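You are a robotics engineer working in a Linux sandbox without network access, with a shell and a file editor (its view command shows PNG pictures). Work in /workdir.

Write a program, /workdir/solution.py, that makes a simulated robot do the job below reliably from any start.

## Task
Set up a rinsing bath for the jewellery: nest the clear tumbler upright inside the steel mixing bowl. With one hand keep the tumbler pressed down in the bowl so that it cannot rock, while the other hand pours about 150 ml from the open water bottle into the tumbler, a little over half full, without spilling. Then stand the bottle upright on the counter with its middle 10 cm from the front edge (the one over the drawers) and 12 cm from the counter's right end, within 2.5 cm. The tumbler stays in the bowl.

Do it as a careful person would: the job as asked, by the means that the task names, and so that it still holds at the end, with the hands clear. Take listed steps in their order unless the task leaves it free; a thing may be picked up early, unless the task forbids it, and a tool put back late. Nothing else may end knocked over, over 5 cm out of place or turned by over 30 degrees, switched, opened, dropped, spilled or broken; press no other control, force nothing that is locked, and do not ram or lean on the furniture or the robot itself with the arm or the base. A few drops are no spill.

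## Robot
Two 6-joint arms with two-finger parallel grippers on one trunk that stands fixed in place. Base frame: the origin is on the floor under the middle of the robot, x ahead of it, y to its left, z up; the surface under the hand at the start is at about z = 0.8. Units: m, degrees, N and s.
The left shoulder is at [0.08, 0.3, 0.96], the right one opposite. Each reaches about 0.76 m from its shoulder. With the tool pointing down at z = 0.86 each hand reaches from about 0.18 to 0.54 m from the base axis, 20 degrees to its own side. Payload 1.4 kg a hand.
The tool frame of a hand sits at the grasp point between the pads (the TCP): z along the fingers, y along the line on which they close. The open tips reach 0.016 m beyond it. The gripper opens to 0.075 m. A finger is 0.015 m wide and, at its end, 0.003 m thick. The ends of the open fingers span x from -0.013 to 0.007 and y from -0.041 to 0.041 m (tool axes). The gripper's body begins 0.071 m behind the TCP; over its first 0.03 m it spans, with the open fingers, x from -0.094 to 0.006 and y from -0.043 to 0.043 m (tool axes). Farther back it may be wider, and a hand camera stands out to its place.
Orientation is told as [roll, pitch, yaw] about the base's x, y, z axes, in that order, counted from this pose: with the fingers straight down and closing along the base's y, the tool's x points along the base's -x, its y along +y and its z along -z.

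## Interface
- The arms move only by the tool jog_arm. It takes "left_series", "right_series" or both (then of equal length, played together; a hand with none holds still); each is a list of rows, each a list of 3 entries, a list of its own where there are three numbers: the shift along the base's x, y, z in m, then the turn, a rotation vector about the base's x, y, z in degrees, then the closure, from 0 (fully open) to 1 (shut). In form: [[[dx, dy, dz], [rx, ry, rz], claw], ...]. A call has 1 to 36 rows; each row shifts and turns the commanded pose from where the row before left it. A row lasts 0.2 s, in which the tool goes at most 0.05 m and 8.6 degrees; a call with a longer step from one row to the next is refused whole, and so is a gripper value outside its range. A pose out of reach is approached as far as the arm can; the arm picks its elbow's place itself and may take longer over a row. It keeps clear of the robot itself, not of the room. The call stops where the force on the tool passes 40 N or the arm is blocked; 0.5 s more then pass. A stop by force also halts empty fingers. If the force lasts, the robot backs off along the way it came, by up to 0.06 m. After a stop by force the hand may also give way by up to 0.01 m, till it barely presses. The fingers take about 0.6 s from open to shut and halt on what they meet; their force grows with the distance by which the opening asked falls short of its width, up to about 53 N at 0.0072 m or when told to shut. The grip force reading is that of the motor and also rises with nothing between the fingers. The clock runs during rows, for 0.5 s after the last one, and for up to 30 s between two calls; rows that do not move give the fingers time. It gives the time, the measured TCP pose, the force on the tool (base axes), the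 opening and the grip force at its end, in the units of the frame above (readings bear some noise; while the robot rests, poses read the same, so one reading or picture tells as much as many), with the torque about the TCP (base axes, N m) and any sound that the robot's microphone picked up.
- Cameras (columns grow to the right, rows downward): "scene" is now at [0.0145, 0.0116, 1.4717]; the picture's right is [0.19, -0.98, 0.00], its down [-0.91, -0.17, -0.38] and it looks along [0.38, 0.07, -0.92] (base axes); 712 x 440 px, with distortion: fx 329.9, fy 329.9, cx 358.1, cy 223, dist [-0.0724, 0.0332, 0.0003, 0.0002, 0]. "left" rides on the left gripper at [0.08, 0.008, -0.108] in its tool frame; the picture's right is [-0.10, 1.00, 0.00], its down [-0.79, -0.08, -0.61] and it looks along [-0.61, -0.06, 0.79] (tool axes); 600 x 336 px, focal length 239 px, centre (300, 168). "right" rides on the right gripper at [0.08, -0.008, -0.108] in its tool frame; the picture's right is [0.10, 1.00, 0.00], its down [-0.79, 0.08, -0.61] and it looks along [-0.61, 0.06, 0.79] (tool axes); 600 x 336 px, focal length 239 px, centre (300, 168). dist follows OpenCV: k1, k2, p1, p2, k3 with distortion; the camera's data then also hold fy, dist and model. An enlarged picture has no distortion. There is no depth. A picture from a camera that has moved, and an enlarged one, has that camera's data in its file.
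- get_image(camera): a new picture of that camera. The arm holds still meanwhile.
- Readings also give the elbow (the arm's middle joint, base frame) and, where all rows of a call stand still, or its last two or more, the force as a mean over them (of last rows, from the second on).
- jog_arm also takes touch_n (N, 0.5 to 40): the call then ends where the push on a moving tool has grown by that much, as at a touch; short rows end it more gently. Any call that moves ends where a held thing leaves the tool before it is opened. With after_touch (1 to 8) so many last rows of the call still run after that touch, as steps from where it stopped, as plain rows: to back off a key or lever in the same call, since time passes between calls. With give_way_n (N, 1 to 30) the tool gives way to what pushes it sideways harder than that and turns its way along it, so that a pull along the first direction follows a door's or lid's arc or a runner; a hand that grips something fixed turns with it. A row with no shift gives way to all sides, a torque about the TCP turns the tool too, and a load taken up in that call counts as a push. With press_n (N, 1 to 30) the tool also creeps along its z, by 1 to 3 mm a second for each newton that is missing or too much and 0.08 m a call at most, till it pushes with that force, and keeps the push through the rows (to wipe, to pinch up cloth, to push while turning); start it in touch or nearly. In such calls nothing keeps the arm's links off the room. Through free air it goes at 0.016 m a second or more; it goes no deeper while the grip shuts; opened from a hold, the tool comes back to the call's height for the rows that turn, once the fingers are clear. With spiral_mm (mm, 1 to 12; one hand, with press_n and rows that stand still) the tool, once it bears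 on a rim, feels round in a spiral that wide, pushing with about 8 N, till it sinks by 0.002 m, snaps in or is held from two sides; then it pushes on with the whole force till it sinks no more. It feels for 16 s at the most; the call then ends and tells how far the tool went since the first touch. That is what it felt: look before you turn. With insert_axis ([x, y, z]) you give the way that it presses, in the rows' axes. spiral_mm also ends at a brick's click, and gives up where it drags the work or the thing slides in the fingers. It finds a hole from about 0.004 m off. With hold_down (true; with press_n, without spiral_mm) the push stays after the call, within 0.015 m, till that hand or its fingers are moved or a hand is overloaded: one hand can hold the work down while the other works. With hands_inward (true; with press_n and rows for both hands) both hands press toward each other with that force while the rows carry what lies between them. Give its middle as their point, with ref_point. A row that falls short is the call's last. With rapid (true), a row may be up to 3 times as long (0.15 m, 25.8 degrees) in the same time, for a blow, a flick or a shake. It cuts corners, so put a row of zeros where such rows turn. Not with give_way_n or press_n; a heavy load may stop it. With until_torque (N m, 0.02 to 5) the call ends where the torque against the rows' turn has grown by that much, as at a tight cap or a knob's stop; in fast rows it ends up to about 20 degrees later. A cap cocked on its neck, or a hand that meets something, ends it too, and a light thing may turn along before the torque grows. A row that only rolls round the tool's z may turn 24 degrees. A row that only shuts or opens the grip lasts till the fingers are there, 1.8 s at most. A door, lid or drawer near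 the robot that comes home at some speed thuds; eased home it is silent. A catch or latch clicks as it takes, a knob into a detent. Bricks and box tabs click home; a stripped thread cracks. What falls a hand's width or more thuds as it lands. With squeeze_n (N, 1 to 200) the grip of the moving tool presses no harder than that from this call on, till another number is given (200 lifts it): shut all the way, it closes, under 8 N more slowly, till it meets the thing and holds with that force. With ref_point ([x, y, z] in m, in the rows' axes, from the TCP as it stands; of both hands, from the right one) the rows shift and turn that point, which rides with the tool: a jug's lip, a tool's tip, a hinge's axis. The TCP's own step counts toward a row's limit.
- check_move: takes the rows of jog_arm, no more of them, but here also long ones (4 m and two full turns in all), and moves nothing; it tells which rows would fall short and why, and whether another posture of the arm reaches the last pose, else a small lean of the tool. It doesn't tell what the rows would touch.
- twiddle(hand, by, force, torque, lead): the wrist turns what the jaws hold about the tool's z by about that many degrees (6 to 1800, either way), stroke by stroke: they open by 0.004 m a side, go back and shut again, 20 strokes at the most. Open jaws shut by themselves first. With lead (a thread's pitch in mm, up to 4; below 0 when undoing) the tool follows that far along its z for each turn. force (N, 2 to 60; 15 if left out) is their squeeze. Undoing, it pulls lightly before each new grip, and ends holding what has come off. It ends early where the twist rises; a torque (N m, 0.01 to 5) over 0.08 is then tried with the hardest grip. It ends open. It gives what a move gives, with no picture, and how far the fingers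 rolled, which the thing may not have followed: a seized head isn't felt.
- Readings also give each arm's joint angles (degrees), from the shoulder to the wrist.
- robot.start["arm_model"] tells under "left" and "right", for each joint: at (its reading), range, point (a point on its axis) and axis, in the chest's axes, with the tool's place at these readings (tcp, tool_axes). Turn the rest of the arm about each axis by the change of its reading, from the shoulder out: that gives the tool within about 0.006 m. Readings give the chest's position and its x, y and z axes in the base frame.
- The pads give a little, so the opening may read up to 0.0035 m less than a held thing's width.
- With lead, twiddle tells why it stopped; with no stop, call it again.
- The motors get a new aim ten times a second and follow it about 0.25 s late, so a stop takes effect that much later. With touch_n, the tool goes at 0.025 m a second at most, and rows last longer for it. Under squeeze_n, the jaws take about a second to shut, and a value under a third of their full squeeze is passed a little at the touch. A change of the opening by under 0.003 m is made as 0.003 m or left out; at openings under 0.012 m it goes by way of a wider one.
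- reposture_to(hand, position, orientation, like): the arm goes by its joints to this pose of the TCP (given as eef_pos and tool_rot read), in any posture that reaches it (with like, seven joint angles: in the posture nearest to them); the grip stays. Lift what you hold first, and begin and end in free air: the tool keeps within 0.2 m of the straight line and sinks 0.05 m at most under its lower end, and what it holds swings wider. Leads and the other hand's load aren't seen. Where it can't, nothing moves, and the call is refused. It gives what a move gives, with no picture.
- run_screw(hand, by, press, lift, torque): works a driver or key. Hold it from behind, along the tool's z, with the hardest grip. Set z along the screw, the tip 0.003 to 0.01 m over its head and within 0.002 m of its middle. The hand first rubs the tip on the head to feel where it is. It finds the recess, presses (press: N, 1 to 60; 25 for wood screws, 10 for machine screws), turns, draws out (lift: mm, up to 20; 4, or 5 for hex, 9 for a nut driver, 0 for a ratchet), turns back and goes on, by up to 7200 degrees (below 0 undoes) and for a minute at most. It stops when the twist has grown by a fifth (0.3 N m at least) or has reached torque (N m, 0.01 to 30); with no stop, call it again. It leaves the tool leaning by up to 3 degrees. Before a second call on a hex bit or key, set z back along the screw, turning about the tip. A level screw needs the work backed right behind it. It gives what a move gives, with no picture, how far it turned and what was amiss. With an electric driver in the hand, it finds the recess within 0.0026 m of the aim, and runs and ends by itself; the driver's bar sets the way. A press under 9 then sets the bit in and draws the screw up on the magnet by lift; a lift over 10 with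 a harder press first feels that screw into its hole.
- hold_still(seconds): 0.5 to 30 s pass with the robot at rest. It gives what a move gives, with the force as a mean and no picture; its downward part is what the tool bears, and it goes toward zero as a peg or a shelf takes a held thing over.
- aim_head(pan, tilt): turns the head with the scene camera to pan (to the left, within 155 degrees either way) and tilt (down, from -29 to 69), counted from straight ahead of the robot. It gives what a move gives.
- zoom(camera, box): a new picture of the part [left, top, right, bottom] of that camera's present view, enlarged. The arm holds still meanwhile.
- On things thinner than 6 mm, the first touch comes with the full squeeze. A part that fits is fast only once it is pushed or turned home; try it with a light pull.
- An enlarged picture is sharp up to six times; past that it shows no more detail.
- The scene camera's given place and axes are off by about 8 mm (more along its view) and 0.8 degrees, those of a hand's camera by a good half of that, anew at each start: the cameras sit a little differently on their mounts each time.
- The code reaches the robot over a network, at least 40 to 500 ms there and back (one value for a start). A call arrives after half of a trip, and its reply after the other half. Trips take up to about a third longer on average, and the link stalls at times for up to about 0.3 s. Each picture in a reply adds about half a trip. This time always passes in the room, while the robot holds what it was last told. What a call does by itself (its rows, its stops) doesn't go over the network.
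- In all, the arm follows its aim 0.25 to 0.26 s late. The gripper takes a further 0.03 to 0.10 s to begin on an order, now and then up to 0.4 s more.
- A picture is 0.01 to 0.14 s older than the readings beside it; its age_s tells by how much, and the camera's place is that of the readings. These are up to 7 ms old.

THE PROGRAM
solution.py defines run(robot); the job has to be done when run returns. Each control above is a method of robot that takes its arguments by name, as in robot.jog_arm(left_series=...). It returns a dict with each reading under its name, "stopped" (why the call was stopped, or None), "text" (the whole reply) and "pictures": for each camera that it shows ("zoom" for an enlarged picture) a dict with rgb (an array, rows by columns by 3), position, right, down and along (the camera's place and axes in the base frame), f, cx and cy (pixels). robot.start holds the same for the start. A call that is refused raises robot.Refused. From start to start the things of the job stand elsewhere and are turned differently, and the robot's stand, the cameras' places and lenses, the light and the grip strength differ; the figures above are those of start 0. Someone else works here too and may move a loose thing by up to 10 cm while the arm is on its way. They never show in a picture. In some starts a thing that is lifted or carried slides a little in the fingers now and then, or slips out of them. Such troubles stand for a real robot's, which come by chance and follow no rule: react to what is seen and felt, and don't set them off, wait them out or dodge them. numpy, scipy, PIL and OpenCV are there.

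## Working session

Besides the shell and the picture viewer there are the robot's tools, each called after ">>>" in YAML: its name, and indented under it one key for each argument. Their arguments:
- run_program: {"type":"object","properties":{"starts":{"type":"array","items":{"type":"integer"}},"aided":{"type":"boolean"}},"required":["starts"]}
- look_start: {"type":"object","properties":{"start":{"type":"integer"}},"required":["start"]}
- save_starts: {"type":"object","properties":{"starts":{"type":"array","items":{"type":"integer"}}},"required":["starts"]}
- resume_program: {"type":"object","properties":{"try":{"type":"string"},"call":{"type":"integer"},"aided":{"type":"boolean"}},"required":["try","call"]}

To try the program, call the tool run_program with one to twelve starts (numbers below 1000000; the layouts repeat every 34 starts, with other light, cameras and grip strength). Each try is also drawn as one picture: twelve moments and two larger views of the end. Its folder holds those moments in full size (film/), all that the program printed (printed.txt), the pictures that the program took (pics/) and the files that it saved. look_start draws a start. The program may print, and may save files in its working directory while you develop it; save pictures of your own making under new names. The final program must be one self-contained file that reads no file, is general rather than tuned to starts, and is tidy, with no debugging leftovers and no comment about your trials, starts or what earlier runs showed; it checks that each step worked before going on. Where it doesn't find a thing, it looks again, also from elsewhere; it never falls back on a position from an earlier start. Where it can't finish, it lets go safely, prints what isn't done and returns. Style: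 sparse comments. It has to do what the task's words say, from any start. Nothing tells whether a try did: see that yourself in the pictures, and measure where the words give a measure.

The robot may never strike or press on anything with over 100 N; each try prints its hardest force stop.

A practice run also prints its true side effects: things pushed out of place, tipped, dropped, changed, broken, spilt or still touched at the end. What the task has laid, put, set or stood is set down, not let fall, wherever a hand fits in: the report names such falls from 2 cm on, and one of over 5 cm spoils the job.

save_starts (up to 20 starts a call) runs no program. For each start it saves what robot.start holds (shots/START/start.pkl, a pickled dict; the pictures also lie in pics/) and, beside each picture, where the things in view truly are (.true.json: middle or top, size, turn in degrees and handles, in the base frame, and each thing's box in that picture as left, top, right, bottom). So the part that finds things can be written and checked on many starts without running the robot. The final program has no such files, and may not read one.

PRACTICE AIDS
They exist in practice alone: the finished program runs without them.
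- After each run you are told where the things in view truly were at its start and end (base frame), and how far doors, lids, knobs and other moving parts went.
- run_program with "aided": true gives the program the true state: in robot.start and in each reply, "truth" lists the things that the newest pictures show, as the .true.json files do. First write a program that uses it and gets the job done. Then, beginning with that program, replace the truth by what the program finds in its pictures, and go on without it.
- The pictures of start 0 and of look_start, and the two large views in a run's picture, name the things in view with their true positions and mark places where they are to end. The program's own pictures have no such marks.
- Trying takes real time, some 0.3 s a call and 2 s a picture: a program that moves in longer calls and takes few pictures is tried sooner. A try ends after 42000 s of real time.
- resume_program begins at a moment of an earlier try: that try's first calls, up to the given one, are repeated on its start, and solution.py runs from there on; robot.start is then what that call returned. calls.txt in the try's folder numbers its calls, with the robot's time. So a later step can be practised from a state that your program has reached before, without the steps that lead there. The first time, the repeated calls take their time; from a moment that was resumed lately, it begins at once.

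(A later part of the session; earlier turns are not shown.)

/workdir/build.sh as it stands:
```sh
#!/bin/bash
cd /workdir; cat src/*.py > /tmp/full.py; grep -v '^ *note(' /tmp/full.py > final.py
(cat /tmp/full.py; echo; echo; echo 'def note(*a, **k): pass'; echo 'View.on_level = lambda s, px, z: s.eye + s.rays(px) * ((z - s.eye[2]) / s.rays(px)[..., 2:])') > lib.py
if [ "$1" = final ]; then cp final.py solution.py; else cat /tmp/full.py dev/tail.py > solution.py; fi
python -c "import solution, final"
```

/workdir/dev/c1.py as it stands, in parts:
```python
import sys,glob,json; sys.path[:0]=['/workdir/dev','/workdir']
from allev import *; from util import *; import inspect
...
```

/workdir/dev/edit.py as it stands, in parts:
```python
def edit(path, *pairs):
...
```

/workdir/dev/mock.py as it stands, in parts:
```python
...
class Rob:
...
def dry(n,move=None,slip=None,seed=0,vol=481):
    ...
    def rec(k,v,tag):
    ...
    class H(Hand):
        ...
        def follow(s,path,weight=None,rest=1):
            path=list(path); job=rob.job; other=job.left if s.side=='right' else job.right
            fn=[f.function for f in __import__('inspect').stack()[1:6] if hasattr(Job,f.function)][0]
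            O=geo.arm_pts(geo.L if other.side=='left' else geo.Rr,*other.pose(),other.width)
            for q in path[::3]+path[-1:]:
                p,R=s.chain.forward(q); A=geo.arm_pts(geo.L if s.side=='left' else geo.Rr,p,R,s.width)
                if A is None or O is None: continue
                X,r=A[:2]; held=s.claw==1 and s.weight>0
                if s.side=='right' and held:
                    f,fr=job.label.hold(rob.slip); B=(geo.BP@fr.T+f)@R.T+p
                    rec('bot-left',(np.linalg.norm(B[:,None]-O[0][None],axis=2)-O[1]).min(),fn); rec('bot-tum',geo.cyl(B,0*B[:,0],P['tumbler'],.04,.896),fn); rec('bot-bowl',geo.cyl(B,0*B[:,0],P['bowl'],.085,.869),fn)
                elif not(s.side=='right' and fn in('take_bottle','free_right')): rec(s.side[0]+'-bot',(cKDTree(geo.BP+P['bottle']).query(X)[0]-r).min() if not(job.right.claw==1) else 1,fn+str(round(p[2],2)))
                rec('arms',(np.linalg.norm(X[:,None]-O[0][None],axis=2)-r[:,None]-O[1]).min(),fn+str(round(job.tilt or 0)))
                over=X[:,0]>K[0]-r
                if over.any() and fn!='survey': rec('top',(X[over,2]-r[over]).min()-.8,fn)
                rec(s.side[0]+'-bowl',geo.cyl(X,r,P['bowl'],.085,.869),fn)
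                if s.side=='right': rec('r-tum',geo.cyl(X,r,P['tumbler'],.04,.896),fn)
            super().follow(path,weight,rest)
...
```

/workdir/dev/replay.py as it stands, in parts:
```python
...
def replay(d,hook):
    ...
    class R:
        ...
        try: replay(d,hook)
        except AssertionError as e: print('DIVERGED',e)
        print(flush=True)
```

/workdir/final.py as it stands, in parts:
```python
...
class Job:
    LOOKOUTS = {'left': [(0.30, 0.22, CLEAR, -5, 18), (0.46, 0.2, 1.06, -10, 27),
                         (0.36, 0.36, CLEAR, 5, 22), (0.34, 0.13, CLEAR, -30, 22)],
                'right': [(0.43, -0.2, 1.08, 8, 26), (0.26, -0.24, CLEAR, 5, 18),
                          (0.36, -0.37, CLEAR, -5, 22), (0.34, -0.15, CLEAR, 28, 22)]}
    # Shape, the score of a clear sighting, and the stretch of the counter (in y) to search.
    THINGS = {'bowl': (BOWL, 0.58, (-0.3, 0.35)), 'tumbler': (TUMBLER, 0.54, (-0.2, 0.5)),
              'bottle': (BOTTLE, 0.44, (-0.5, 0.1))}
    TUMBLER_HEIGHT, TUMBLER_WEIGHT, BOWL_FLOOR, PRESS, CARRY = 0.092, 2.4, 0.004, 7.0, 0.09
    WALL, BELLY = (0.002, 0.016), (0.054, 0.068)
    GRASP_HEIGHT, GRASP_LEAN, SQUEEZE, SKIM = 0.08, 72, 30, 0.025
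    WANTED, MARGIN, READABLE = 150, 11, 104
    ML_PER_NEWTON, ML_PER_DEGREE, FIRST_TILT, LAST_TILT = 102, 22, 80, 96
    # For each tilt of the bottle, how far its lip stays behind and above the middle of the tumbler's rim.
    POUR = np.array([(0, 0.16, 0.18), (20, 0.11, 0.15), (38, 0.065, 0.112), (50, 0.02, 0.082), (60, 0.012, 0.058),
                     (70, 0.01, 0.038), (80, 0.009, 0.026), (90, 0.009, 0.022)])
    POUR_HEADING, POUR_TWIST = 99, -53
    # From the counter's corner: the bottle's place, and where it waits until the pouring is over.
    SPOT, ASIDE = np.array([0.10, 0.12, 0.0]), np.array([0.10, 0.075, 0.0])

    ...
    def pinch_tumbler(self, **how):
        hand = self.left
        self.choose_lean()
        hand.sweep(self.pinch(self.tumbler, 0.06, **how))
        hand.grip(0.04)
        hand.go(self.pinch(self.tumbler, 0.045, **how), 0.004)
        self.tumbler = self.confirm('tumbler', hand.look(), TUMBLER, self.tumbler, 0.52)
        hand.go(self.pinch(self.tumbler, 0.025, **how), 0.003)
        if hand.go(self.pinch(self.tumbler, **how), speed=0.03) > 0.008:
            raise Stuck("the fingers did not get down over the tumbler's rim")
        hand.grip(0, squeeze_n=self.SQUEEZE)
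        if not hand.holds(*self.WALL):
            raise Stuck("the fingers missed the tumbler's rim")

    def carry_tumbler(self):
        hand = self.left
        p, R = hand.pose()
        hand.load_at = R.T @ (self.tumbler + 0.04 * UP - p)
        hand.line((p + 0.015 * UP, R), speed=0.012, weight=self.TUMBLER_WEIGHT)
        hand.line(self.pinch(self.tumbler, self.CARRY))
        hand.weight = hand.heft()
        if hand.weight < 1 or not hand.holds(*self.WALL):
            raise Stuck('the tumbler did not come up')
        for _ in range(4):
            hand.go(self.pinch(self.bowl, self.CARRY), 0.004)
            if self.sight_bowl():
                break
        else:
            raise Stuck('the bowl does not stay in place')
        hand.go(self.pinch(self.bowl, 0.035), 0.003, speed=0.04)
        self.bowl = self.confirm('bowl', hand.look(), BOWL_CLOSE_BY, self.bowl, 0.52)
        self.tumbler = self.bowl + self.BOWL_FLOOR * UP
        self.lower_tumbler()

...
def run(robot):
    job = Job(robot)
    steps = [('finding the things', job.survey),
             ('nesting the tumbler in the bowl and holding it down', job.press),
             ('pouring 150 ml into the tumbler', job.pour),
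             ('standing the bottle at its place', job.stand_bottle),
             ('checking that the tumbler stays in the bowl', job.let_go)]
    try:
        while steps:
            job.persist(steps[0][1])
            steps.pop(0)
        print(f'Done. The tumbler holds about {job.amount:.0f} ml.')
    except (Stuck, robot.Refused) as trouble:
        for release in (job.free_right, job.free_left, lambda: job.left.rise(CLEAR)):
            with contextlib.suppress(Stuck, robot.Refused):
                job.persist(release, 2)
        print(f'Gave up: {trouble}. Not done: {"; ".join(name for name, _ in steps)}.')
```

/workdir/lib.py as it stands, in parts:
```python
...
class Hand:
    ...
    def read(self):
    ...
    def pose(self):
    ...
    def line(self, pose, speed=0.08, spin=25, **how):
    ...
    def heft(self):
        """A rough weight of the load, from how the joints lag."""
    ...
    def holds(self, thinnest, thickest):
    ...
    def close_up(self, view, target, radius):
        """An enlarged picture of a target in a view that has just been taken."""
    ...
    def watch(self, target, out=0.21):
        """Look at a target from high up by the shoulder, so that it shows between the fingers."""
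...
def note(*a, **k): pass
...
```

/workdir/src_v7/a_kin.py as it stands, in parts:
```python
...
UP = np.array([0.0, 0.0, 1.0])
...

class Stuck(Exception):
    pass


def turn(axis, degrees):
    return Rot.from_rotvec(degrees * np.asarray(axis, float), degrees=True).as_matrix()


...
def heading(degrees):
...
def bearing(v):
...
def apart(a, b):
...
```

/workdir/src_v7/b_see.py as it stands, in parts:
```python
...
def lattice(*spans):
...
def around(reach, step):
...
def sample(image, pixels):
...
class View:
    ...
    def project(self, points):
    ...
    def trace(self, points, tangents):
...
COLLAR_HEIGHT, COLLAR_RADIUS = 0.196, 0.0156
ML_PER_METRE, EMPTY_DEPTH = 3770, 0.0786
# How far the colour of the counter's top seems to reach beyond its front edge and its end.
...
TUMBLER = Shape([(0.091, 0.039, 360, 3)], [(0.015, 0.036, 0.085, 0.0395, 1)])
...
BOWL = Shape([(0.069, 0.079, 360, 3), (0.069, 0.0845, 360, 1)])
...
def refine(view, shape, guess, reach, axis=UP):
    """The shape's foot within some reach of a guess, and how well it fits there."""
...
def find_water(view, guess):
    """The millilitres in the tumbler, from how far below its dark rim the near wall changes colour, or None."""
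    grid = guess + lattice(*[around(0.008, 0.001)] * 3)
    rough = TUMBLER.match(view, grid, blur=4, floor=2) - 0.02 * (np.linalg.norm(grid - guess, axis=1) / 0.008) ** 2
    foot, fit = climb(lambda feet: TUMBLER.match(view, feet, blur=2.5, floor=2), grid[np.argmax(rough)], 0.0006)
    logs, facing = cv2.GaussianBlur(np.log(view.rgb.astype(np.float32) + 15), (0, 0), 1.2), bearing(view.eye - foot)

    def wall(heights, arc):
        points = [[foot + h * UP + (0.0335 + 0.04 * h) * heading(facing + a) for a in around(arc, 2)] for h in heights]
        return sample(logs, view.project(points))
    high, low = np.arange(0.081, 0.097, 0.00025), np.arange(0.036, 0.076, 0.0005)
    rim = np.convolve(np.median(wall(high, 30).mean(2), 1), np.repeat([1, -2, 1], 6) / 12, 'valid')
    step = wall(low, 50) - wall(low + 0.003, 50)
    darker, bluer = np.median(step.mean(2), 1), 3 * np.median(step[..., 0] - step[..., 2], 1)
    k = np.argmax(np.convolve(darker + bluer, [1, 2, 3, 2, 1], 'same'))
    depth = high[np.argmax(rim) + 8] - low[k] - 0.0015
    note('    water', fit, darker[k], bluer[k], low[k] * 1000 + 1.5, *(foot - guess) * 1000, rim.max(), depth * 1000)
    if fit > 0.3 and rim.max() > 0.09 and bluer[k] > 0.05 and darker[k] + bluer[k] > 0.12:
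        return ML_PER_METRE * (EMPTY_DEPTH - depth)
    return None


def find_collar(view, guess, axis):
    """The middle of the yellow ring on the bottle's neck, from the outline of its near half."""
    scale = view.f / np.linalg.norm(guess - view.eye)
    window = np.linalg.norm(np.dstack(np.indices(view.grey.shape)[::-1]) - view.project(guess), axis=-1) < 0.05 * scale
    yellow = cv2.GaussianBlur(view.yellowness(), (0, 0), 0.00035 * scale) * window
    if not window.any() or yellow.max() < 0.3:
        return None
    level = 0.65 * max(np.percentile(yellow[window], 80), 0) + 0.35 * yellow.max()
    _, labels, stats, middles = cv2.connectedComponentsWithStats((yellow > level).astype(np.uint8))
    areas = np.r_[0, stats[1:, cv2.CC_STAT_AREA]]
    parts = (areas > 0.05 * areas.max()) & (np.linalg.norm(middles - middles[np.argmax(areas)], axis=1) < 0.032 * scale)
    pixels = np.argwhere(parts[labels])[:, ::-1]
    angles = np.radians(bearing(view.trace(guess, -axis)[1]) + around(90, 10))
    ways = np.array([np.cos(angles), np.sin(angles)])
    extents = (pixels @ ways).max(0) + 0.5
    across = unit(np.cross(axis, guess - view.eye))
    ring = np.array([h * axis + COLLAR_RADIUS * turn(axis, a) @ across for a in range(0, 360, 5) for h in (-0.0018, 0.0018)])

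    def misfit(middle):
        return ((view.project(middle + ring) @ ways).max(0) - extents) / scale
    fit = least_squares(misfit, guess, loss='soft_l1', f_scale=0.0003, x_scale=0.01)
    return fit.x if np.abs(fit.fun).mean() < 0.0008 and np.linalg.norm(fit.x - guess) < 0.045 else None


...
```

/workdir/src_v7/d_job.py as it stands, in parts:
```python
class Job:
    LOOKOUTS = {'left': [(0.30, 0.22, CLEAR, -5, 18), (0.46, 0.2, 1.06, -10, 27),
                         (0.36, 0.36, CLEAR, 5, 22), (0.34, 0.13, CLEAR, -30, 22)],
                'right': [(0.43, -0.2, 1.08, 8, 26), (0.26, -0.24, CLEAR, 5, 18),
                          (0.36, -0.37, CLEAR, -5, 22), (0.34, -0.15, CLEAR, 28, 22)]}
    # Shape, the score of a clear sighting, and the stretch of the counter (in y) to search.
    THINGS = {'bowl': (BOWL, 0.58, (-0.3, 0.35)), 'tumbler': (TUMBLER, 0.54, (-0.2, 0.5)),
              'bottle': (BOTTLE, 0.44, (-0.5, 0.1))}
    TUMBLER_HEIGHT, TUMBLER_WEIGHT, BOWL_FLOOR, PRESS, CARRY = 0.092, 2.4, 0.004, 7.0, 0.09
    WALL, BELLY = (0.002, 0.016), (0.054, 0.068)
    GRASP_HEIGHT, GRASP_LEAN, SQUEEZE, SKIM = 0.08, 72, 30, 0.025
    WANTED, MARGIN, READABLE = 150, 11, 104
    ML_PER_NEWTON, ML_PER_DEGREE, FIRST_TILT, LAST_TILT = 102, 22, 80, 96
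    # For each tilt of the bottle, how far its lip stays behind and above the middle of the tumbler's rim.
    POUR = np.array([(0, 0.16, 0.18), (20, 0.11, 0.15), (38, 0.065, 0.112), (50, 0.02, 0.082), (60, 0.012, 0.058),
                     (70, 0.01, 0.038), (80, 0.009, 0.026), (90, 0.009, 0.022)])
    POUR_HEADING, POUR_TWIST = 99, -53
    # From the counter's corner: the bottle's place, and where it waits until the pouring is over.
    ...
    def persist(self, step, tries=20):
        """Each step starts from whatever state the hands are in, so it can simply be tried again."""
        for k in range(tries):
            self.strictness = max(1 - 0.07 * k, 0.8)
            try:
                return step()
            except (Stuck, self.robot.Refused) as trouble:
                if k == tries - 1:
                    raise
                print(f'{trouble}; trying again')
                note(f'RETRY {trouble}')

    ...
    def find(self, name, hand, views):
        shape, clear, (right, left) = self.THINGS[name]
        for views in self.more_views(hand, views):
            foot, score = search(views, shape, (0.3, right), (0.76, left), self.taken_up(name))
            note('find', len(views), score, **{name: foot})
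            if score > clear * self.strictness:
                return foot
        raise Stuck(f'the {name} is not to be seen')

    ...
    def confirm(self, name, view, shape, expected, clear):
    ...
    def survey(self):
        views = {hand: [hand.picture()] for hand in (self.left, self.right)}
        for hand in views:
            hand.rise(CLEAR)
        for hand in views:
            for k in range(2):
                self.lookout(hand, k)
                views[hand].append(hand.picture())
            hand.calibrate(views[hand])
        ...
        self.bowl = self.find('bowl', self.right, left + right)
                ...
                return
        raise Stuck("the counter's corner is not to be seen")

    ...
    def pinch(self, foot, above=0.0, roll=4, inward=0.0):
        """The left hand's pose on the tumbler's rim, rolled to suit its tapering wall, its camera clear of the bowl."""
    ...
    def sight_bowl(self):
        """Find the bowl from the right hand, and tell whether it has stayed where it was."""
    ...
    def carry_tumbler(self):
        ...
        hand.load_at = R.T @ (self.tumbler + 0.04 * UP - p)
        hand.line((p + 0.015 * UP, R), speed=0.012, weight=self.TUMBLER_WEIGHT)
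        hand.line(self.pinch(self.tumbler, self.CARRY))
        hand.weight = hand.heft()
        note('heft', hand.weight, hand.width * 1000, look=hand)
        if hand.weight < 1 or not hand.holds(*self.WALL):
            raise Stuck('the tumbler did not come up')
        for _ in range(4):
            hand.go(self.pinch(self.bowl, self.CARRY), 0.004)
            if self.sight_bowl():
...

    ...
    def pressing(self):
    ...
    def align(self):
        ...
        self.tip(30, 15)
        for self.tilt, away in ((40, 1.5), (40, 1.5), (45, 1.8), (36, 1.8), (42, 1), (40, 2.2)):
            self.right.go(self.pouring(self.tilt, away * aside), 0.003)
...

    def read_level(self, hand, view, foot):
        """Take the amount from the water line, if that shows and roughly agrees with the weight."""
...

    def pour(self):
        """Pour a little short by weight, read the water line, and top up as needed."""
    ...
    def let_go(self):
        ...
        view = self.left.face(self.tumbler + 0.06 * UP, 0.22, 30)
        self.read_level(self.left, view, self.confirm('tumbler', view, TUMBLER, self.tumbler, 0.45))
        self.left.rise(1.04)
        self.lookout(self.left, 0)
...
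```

View /workdir/view/a.png

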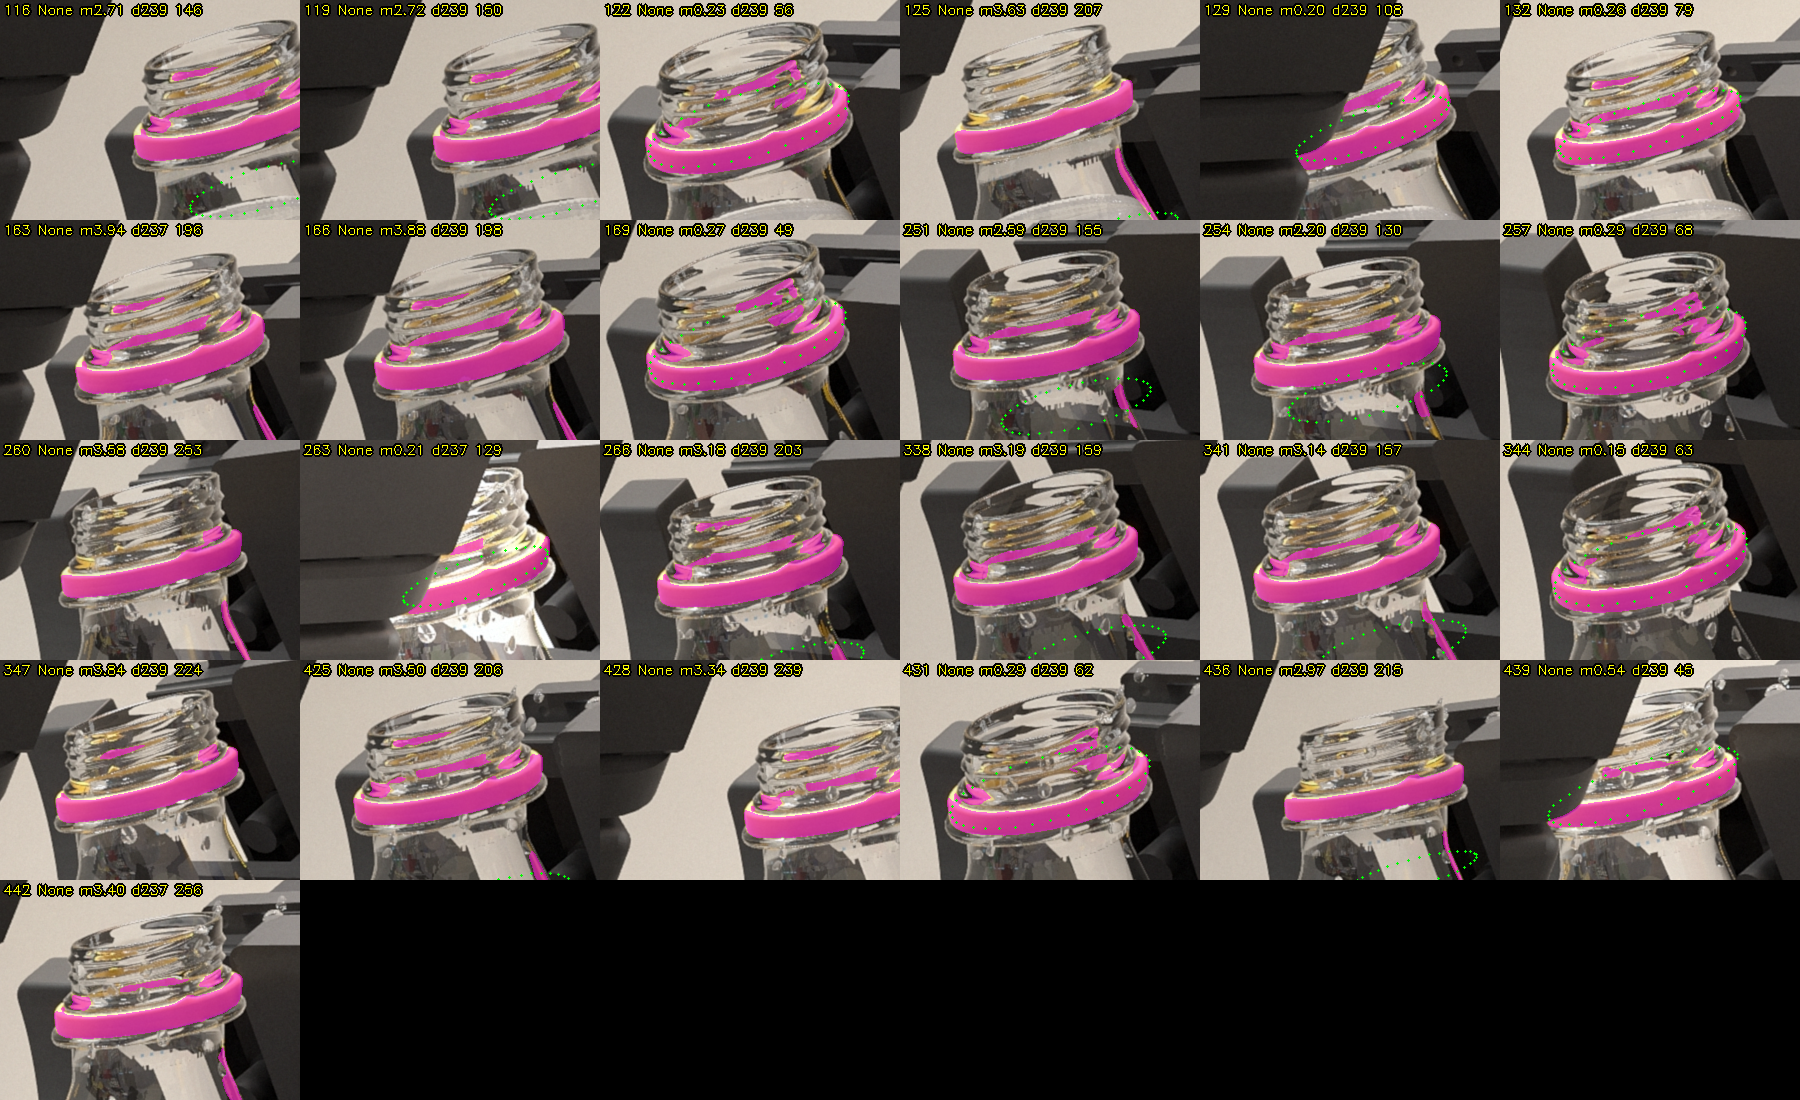

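```bash
cd /workdir; cat > /tmp/e.py <<'EOF'
import sys; sys.path.insert(0,'/workdir/dev')
from edit import edit
s=open('/workdir/src/b_see.py').read()
a=s.index('    logs, facing = cv2.Gauss'); b=s.index('def find_collar')
edit('/workdir/src/b_see.py',(s[a:b],'''    logs = cv2.GaussianBlur(np.log(view.rgb.astype(np.float32) + 15), (0, 0), 1.2)
    angles = around(60, 2)
    outward = np.array([heading(bearing(view.eye - foot) + a) for a in angles])

    def wall(h):
        return sample(logs, view.project(foot + h[..., None] * UP + (0.0335 + 0.04 * h[..., None]) * outward))
    # Drops and glare hide parts of the rim, so a whole curve is fitted to it: height, sag and slant.
    curves = lattice(np.arange(0.085, 0.0951, 0.00025), np.arange(0, 0.0101, 0.001), around(0.003, 0.001))
    heights = curves @ [np.ones(len(angles)), np.cos(np.radians(angles)) - 1, np.sin(np.radians(angles))]
    under, on, over = (wall(heights + dh).mean(2) for dh in (-0.002, 0, 0.002))
    rim = np.tanh((np.minimum(under, over) - on) / 0.3).mean(1)
    levels = np.arange(0.036, 0.076, 0.0005)[:, None]
    step = (wall(levels - 0.0015) - wall(levels + 0.0015))[:, np.abs(angles) <= 50]
    darker, bluer = np.median(step.mean(2), 1), 3 * np.median(step[..., 0] - step[..., 2], 1)
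    k = np.argmax(np.convolve(darker + bluer, [1, 2, 3, 2, 1], 'same'))
    depth = curves[np.argmax(rim), 0] - levels[k, 0]
    note('    water', fit, darker[k], bluer[k], levels[k, 0] * 1000, *(foot - guess) * 1000, rim.max(), depth * 1000)
    if fit > 0.25 and rim.max() > 0.12 and bluer[k] > 0.05 and darker[k] + bluer[k] > 0.12:
        return ML_PER_METRE * (EMPTY_DEPTH - depth)
    return None


'''),("3770, 0.0786","3770, 0.0792"),
("""    parts = (areas > 0.05 * areas.max()) & (np.linalg.norm(middles - middles[np.argmax(areas)], axis=1) < 0.032 * scale)
    pixels = np.argwhere(parts[labels])[:, ::-1]
    angles = np.radians(bearing(view.trace(guess, -axis)[1]) + around(90, 10))
""","""    main, down = np.argmax(areas), view.trace(guess, -axis)[1]
    parts = (areas > 0.05 * areas[main]) & (np.linalg.norm(middles - middles[main], axis=1) < 0.032 * scale)
    # Yellow further down the bottle is only the ring's reflection.
    parts &= middles @ down <= (np.argwhere(labels == main)[:, ::-1] @ down).max()
    pixels = np.argwhere(parts[labels])[:, ::-1]
    angles = np.radians(bearing(down) + around(90, 10))
"""))
s=open('/workdir/src/d_job.py').read()
a=s.index('    def read_level'); b=s.index('    def pour(self)')
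edit('/workdir/src/d_job.py',(s[a:b],'''    def water_line(self, hand, view, foot):
        """The amount in the tumbler, if its line shows and roughly agrees with the weight; else None."""
        seen = find_water(hand.close_up(view, foot + 0.06 * UP, 0.06), foot)
        note('LEVEL ' + hand.side, -1 if seen is None else seen, self.amount)
        return seen if seen is not None and abs(seen - self.amount) < 45 else None

    def gauge(self):
        """Read the water line from three places of the right hand, while the left one goes on pressing."""
        amounts = []
        for out in (0.21, 0.245, 0.28):
            view = self.right.watch(self.bowl, out)
            amounts.append(self.water_line(self.right, view, refine(view, BOWL, self.bowl, 0.03)[0] + self.BOWL_FLOOR * UP))
        self.amount = np.median([a for a in amounts if a is not None] or [self.amount])

'''),
("""        self.read_level(self.left, view, self.confirm('tumbler', view, TUMBLER, self.tumbler, 0.45))
""","""        self.amount = self.water_line(self.left, view, self.confirm('tumbler', view, TUMBLER, self.tumbler, 0.4)) or self.amount
"""),
("(36, 1.8), (42, 1), (40, 2.2)","(45, 1.8), (36, 1.8), (42, 2.2)"),
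("""        hand.line((p + 0.015 * UP, R), speed=0.012, weight=self.TUMBLER_WEIGHT)
        hand.line(self.pinch(self.tumbler, self.CARRY))
        hand.weight = hand.heft()
        note('heft', hand.weight, hand.width * 1000, look=hand)
        if hand.weight < 1 or not hand.holds(*self.WALL):
            raise Stuck('the tumbler did not come up')
        for _ in range(4):
""","""        hand.line((p + self.SKIM * UP, R), speed=0.012, weight=self.TUMBLER_WEIGHT)
        hand.weight = hand.heft()
        note('heft', hand.weight, hand.width * 1000, (hand.pose()[0] - p)[2] * 1000, look=hand)
        if hand.weight < 1 or not hand.holds(*self.WALL):
            raise Stuck('the tumbler did not come up')
        self.sight_bowl()
        # It travels low over the counter, where a slip does no harm, and rises only beside the bowl.
        if apart(self.tumbler, self.bowl) > self.BERTH + 0.01:
            self.tumbler = self.bowl + self.BERTH * heading(bearing(self.tumbler - self.bowl))
            hand.line(self.pinch(self.tumbler, self.SKIM), speed=0.05)
            note('skimmed', *(hand.pose()[0] - self.pinch(self.tumbler, self.SKIM)[0]) * 1000, hand.heft())
        hand.line(self.pinch(self.tumbler, self.CARRY))
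        for _ in range(4):
"""),
("""    WALL, BELLY =""","""    BERTH = 0.155
    WALL, BELLY ="""),
("""        for k in range(tries):
            self.strictness = max(1 - 0.07 * k, 0.8)
            try:
                return step()
            except (Stuck, self.robot.Refused) as trouble:
                if k == tries - 1:
                    raise
""","""        unseen = 0
        for k in range(tries):
            self.strictness = max(1 - 0.07 * k, 0.8)
            try:
                return step()
            except (Stuck, self.robot.Refused) as trouble:
                unseen = unseen + 1 if isinstance(trouble, Unseen) else 0
                if k == tries - 1 or unseen == 5:
                    raise
"""),
("raise Stuck(f'the {name} is not to be seen')","raise Unseen(f'the {name} is not to be seen standing on the counter')"),
("""raise Stuck("the counter's corner is not to be seen")""","""raise Unseen("the counter's corner is not to be seen")"""))
edit('/workdir/src/a_kin.py',("""class Stuck(Exception):
    pass
""","""class Stuck(Exception):
    pass


class Unseen(Stuck):
    pass
"""))
EOF
python /tmp/e.py; ./build.sh; python dev/c1.py 022_start2049; cat > dev/c2.py <<'EOF'
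import sys; sys.path[:0]=['/workdir/dev','/workdir']
from replay import *; import lib
def hk(m,R):
    f0=m.find_collar
    def f(v,g,a):
        o,n=f0(v,g,a),lib.find_collar(v,g,a)
        if (o is None)!=(n is None) or o is not None and np.linalg.norm(o-n)>.0005: print(R.i,'zoom' if v.f>300 else 'wide','old',None if o is None else np.round((o-g)*1000),'new',None if n is None else np.round((n-g)*1000),end='; ')
        else: print('.' if o is not None else 'x',end='')
        return o
    m.find_collar=f; m.print=lambda *a:None
for d in sys.argv[1:]:
    print(d,end=' ')
    try: replay(d,hk)
    except AssertionError as e: print('DIVERGED',e)
    print(flush=True)
EOF
(timeout 500 python dev/c2.py $(ls runs | grep -E '^016') > /tmp/c1.txt 2>&1 & timeout 500 python dev/c2.py $(ls runs | grep -E '^02[013]') > /tmp/c2.txt 2>&1; wait); cat /tmp/c1.txt /tmp/c2.txt | cut -c1-400
```

```text
016_start1037 .........
016_start1038 ....x...
016_start1039 ........
016_start1040 ........162 wide old None new [-3.  7. -2.]; 
016_start1042 ....x....x....x......x.....
016_start1043 ...210 zoom old None new [  2. -16.   8.]; ....312 zoom old None new [  2. -16.   8.]; ......
016_start1046 .................296 wide old None new [ 20. -29.  12.]; ........494 wide old None new [-1. 10.  0.]; ..522 wide old None new [ 21. -25.  10.]; ....606 wide old None new [-1. 14.  4.]; 
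016_start1047 .........
016_start1048 .........
016_start1049 .....x
016_start1052 ..........146 wide old None new [-2. 10. -1.]; 
016_start1053 .....x
020_start1055 ....x...
020_start1056 .....133 wide old None new [-3.  8. -5.]; 134 zoom old None new [-0.  1. -0.]; 136 wide old None new [-1.  3. -3.]; 137 zoom old None new [ 1. -2. -0.]; .140 zoom old None new [ 2. -5.  3.]; 142 wide old None new [-3.  9. -5.]; 143 zoom old None new [ 1.  0. -0.]; .146 zoom old None new [ 2. -5.  3.]; ...
020_start1059 ....x.....x
020_start1068 ........
020_start1075 .......x
020_start1077 .....
021_start1058 ................
021_start1076 ..........
021_start1080 .........206 wide old None new [-2.  3. -0.]; ....310 wide old None new [-2.  3. -1.]; ..338 wide old None new [ 1.  3. -1.]; 
023_start2046 ....x...
```

View /workdir/view/a.png

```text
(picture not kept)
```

```bash
cd /workdir; cat > /tmp/e.py <<'EOF'
import sys; sys.path.insert(0,'/workdir/dev')
from edit import edit
edit('/workdir/src/d_job.py',
("""        if apart(self.tumbler, self.bowl) > self.BERTH + 0.01:
            self.tumbler = self.bowl + self.BERTH * heading(bearing(self.tumbler - self.bowl))
            hand.line(self.pinch(self.tumbler, self.SKIM), speed=0.05)
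""","""        if apart(self.tumbler, self.bowl) > self.BERTH + 0.01:
            beside = self.bowl + self.BERTH * heading(bearing(self.tumbler - self.bowl))
            hand.line(self.pinch(beside, self.SKIM), speed=0.05)
            self.tumbler = beside
"""),
("""        if not hand.holds(*self.WALL):
            hand.weight = 0.0
        elif hand.weight > 0:
            if apart(hand.pose()[0], self.tumbler) > 0.06:
""","""        p, R = hand.pose()
        if not hand.holds(*self.WALL):
            if hand.weight > 0:
                self.tumbler = np.r_[(p + R @ hand.load_at)[:2], self.tumbler[2]]
            hand.weight = 0.0
        elif hand.weight > 0:
            if apart(p, self.tumbler) > 0.06:
"""),
("""    BERTH = 0.155
    WALL, BELLY = (0.002, 0.016), (0.054, 0.068)
    GRASP_HEIGHT, GRASP_LEAN, SQUEEZE, SKIM = 0.08, 72, 30, 0.025
""","""    WALL, BELLY = (0.002, 0.016), (0.054, 0.068)
    GRASP_HEIGHT, GRASP_LEAN, SQUEEZE, SKIM, BERTH = 0.08, 72, 30, 0.025, 0.155
"""),
("(40, 1.5), (40, 1.5), (45, 1.8), (45, 1.8), (36, 1.8), (42, 2.2), (40, 2.2)" if "(42, 2.2), (40, 2.2)" in open('/workdir/src/d_job.py').read() else "(40, 1.5), (40, 1.5), (45, 1.8), (45, 1.8), (36, 1.8), (42, 2.2)","(40, 1.5), (40, 1.5), (45, 1.8), (45, 1.8), (36, 1.8), (42, 2.2)"))
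edit('/workdir/dev/mock.py',
("                if s.side=='right': rec('r-tum'","""                if s.side=='left' and held and fn=='carry_tumbler':
                    c=p+R@s.load_at-.04*UP; d=apart(c,P['bowl'])
                    if d>.03: rec('tum-bowl',max(d-.125,c[2]-.869),fn)
                    rec('tum-bot',apart(c,P['bottle'])-.072,fn)
                if s.side=='right': rec('r-tum'"""))
EOF
python /tmp/e.py; ./build.sh; sed -n '/def carry_tumbler/,/def nest/p' final.py; grep -n "for self.tilt, away" final.py; (timeout 560 python dev/mock.py plain $(seq 0 2 33) > /tmp/m1.txt 2>&1 & timeout 560 python dev/mock.py plain $(seq 1 2 33) > /tmp/m2.txt 2>&1; wait); cat /tmp/m1.txt /tmp/m2.txt | sed "s/'l-bowl': (8, 'lower_tumbler')//; s/The tumbler holds about//" | grep -v "148 ml.  {}" | cut -c1-200; cat /tmp/m1.txt /tmp/m2.txt | wc -l
```

```text
    def carry_tumbler(self):
        hand = self.left
        p, R = hand.pose()
        hand.load_at = R.T @ (self.tumbler + 0.04 * UP - p)
        hand.line((p + self.SKIM * UP, R), speed=0.012, weight=self.TUMBLER_WEIGHT)
        hand.weight = hand.heft()
        if hand.weight < 1 or not hand.holds(*self.WALL):
            raise Stuck('the tumbler did not come up')
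        self.sight_bowl()
        # It travels low over the counter, where a slip does no harm, and rises only beside the bowl.
        if apart(self.tumbler, self.bowl) > self.BERTH + 0.01:
            beside = self.bowl + self.BERTH * heading(bearing(self.tumbler - self.bowl))
            hand.line(self.pinch(beside, self.SKIM), speed=0.05)
            self.tumbler = beside
        hand.line(self.pinch(self.tumbler, self.CARRY))
        for _ in range(4):
            hand.go(self.pinch(self.bowl, self.CARRY), 0.004)
            if self.sight_bowl():
                break
        else:
            raise Stuck('the bowl does not stay in place')
        hand.go(self.pinch(self.bowl, 0.035), 0.003, speed=0.04)
        self.bowl = self.confirm('bowl', hand.look(), BOWL_CLOSE_BY, self.bowl, 0.52)
        self.tumbler = self.bowl + self.BOWL_FLOOR * UP
        self.lower_tumbler()

    def lower_tumbler(self):
        self.left.go(self.pinch(self.tumbler, 0.012), speed=0.03)
        self.left.line(self.pinch(self.tumbler), speed=0.005, weight=-0.5)

    def free_left(self):
        """Put back what the left hand carries, let go and lift the fingers off the rim."""
        hand, self.pressed_at = self.left, None
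        p, R = hand.pose()
        if not hand.holds(*self.WALL):
            if hand.weight > 0:
                self.tumbler = np.r_[(p + R @ hand.load_at)[:2], self.tumbler[2]]
            hand.weight = 0.0
        elif hand.weight > 0:
            if apart(p, self.tumbler) > 0.06:
                hand.rise(self.pinch(self.tumbler, self.CARRY)[0][2])
                hand.line(self.pinch(self.tumbler, self.CARRY))
            self.lower_tumbler()
        if hand.claw == 1:
            hand.bear(0.0)
            hand.grip(0.03)
        p, R = hand.pose()
        if p[2] < 0.945:
            hand.line((p + (0.955 - p[2]) * UP, R), speed=0.04)
        if hand.claw > 0:
            hand.grip(hand.OPEN)

    def nest(self):
1134:        for self.tilt, away in ((40, 1.5), (40, 1.5), (45, 1.8), (45, 1.8), (36, 1.8), (42, 2.2)):
0  t=674 lean 60 Done.  148 ml.  {, 'r-bot': (8, 'survey0.89')}
30  t=697 lean 60 Done.  148 ml.  {, 'r-bot': (-3, 'survey0.88')}
32  t=676 lean 60 Done.  148 ml.  {, 'r-bot': (8, 'survey0.89')}
11  t=692 lean 60 Done.  148 ml.  {, 'r-bot': (4, 'survey0.89')}
19  t=683 lean 60 Done.  148 ml.  {, 'r-bot': (11, 'survey0.89')}
34
```

```bash
cd /workdir; (timeout 570 python dev/mock.py tumbler $(seq 0 33) > /tmp/m1.txt 2>&1 & timeout 570 python dev/mock.py bowl $(seq 0 33) > /tmp/m2.txt 2>&1; wait); cat /tmp/m1.txt /tmp/m2.txt | sed "s/'l-bowl': (8, 'lower_tumbler')//; s/The tumbler holds about//" | grep -v "148 ml.  {}" | cut -c1-300; wc -l /tmp/m1.txt /tmp/m2.txt
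```

```text
0 tumbler t=625 lean 60 Done.  148 ml.  {, 'r-bot': (8, 'survey0.89')}
11 tumbler t=639 lean 60 Done.  148 ml.  {, 'r-bot': (4, 'survey0.89')}
19 tumbler t=633 lean 60 Done.  148 ml.  {, 'r-bot': (11, 'survey0.89')}
30 tumbler t=647 lean 60 Done.  148 ml.  {, 'r-bot': (-3, 'survey0.88')}
32 tumbler t=628 lean 60 Done.  148 ml.  {, 'r-bot': (8, 'survey0.89')}
0 bowl t=628 lean 60 Done.  148 ml.  {, 'r-bot': (8, 'survey0.89')}
11 bowl t=651 lean 60 Done.  148 ml.  {, 'r-bot': (4, 'survey0.89')}
19 bowl t=635 lean 60 Done.  148 ml.  {, 'r-bot': (11, 'survey0.89')}
27 bowl t=627 lean 60 Done.  148 ml.  {, 'r-bowl': (7, 'take_bottle')}
30 bowl t=655 lean 60 Done.  148 ml.  {, 'r-bot': (-3, 'survey0.88')}
32 bowl t=620 lean 60 Done.  148 ml.  {, 'r-bot': (8, 'survey0.89'), 'r-bowl': (4, 'take_bottle')}
  34 /tmp/m1.txt
  34 /tmp/m2.txt
  68 total
```

```bash
cd /workdir; ls; cat build.sh; wc -l src/*.py; ls dev; ls runs 2>/dev/null | tail -20
```

```text
build.sh
dev
final.py
final_022.py
lib.py
pics
runs
shots
solution.py
src
src_v1
src_v2
src_v3
src_v4
src_v5
src_v6
src_v7
start0
view
#!/bin/bash
cd /workdir; cat src/*.py > /tmp/full.py; grep -v '^ *note(' /tmp/full.py > final.py
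(cat /tmp/full.py; echo; echo; echo 'def note(*a, **k): pass'; echo 'View.on_level = lambda s, px, z: s.eye + s.rays(px) * ((z - s.eye[2]) / s.rays(px)[..., 2:])') > lib.py
if [ "$1" = final ]; then cp final.py solution.py; else cat /tmp/full.py dev/tail.py > solution.py; fi
python -c "import solution, final"
   95 src/a_kin.py
  373 src/b_see.py
  254 src/c_arm.py
  560 src/d_job.py
 1282 total
allev.pkl
allev.py
base.py
botlean.py
c1.py
c2.py
data.py
e2.py
e3.py
e4.py
e5.py
e6.py
edit.py
empty.py
f1.py
f2.py
f3.py
fill.py
finlev.py
fric.py
g1.py
g2.py
g3.py
g4.py
g5.py
g6.py
g7.py
gcache.py
geo.py
geo2.py
geo3.py
kin.py
lab10.py
lab6.py
lab7.py
lab8.py
lab9.py
labcache.py
lev.py
lev2.py
lev3.py
levcache.py
logs.py
mock.py
mock2.py
mont.py
replay.py
rig.py
ruler.py
same.py
scene_test.py
see.py
summ.py
t_kin.py
tail.py
tr.py
truecam.py
truth.py
util.py
weigh.py
x1.py
020_start1059
020_start1068
020_start1075
020_start1077
021_start1058
021_start1076
021_start1080
022_start2040
022_start2043
022_start2046
022_start2047
022_start2049
022_start2051
022_start2053
022_start2057
022_start2060
022_start2064
022_start2069
022_start2072
023_start2046
```

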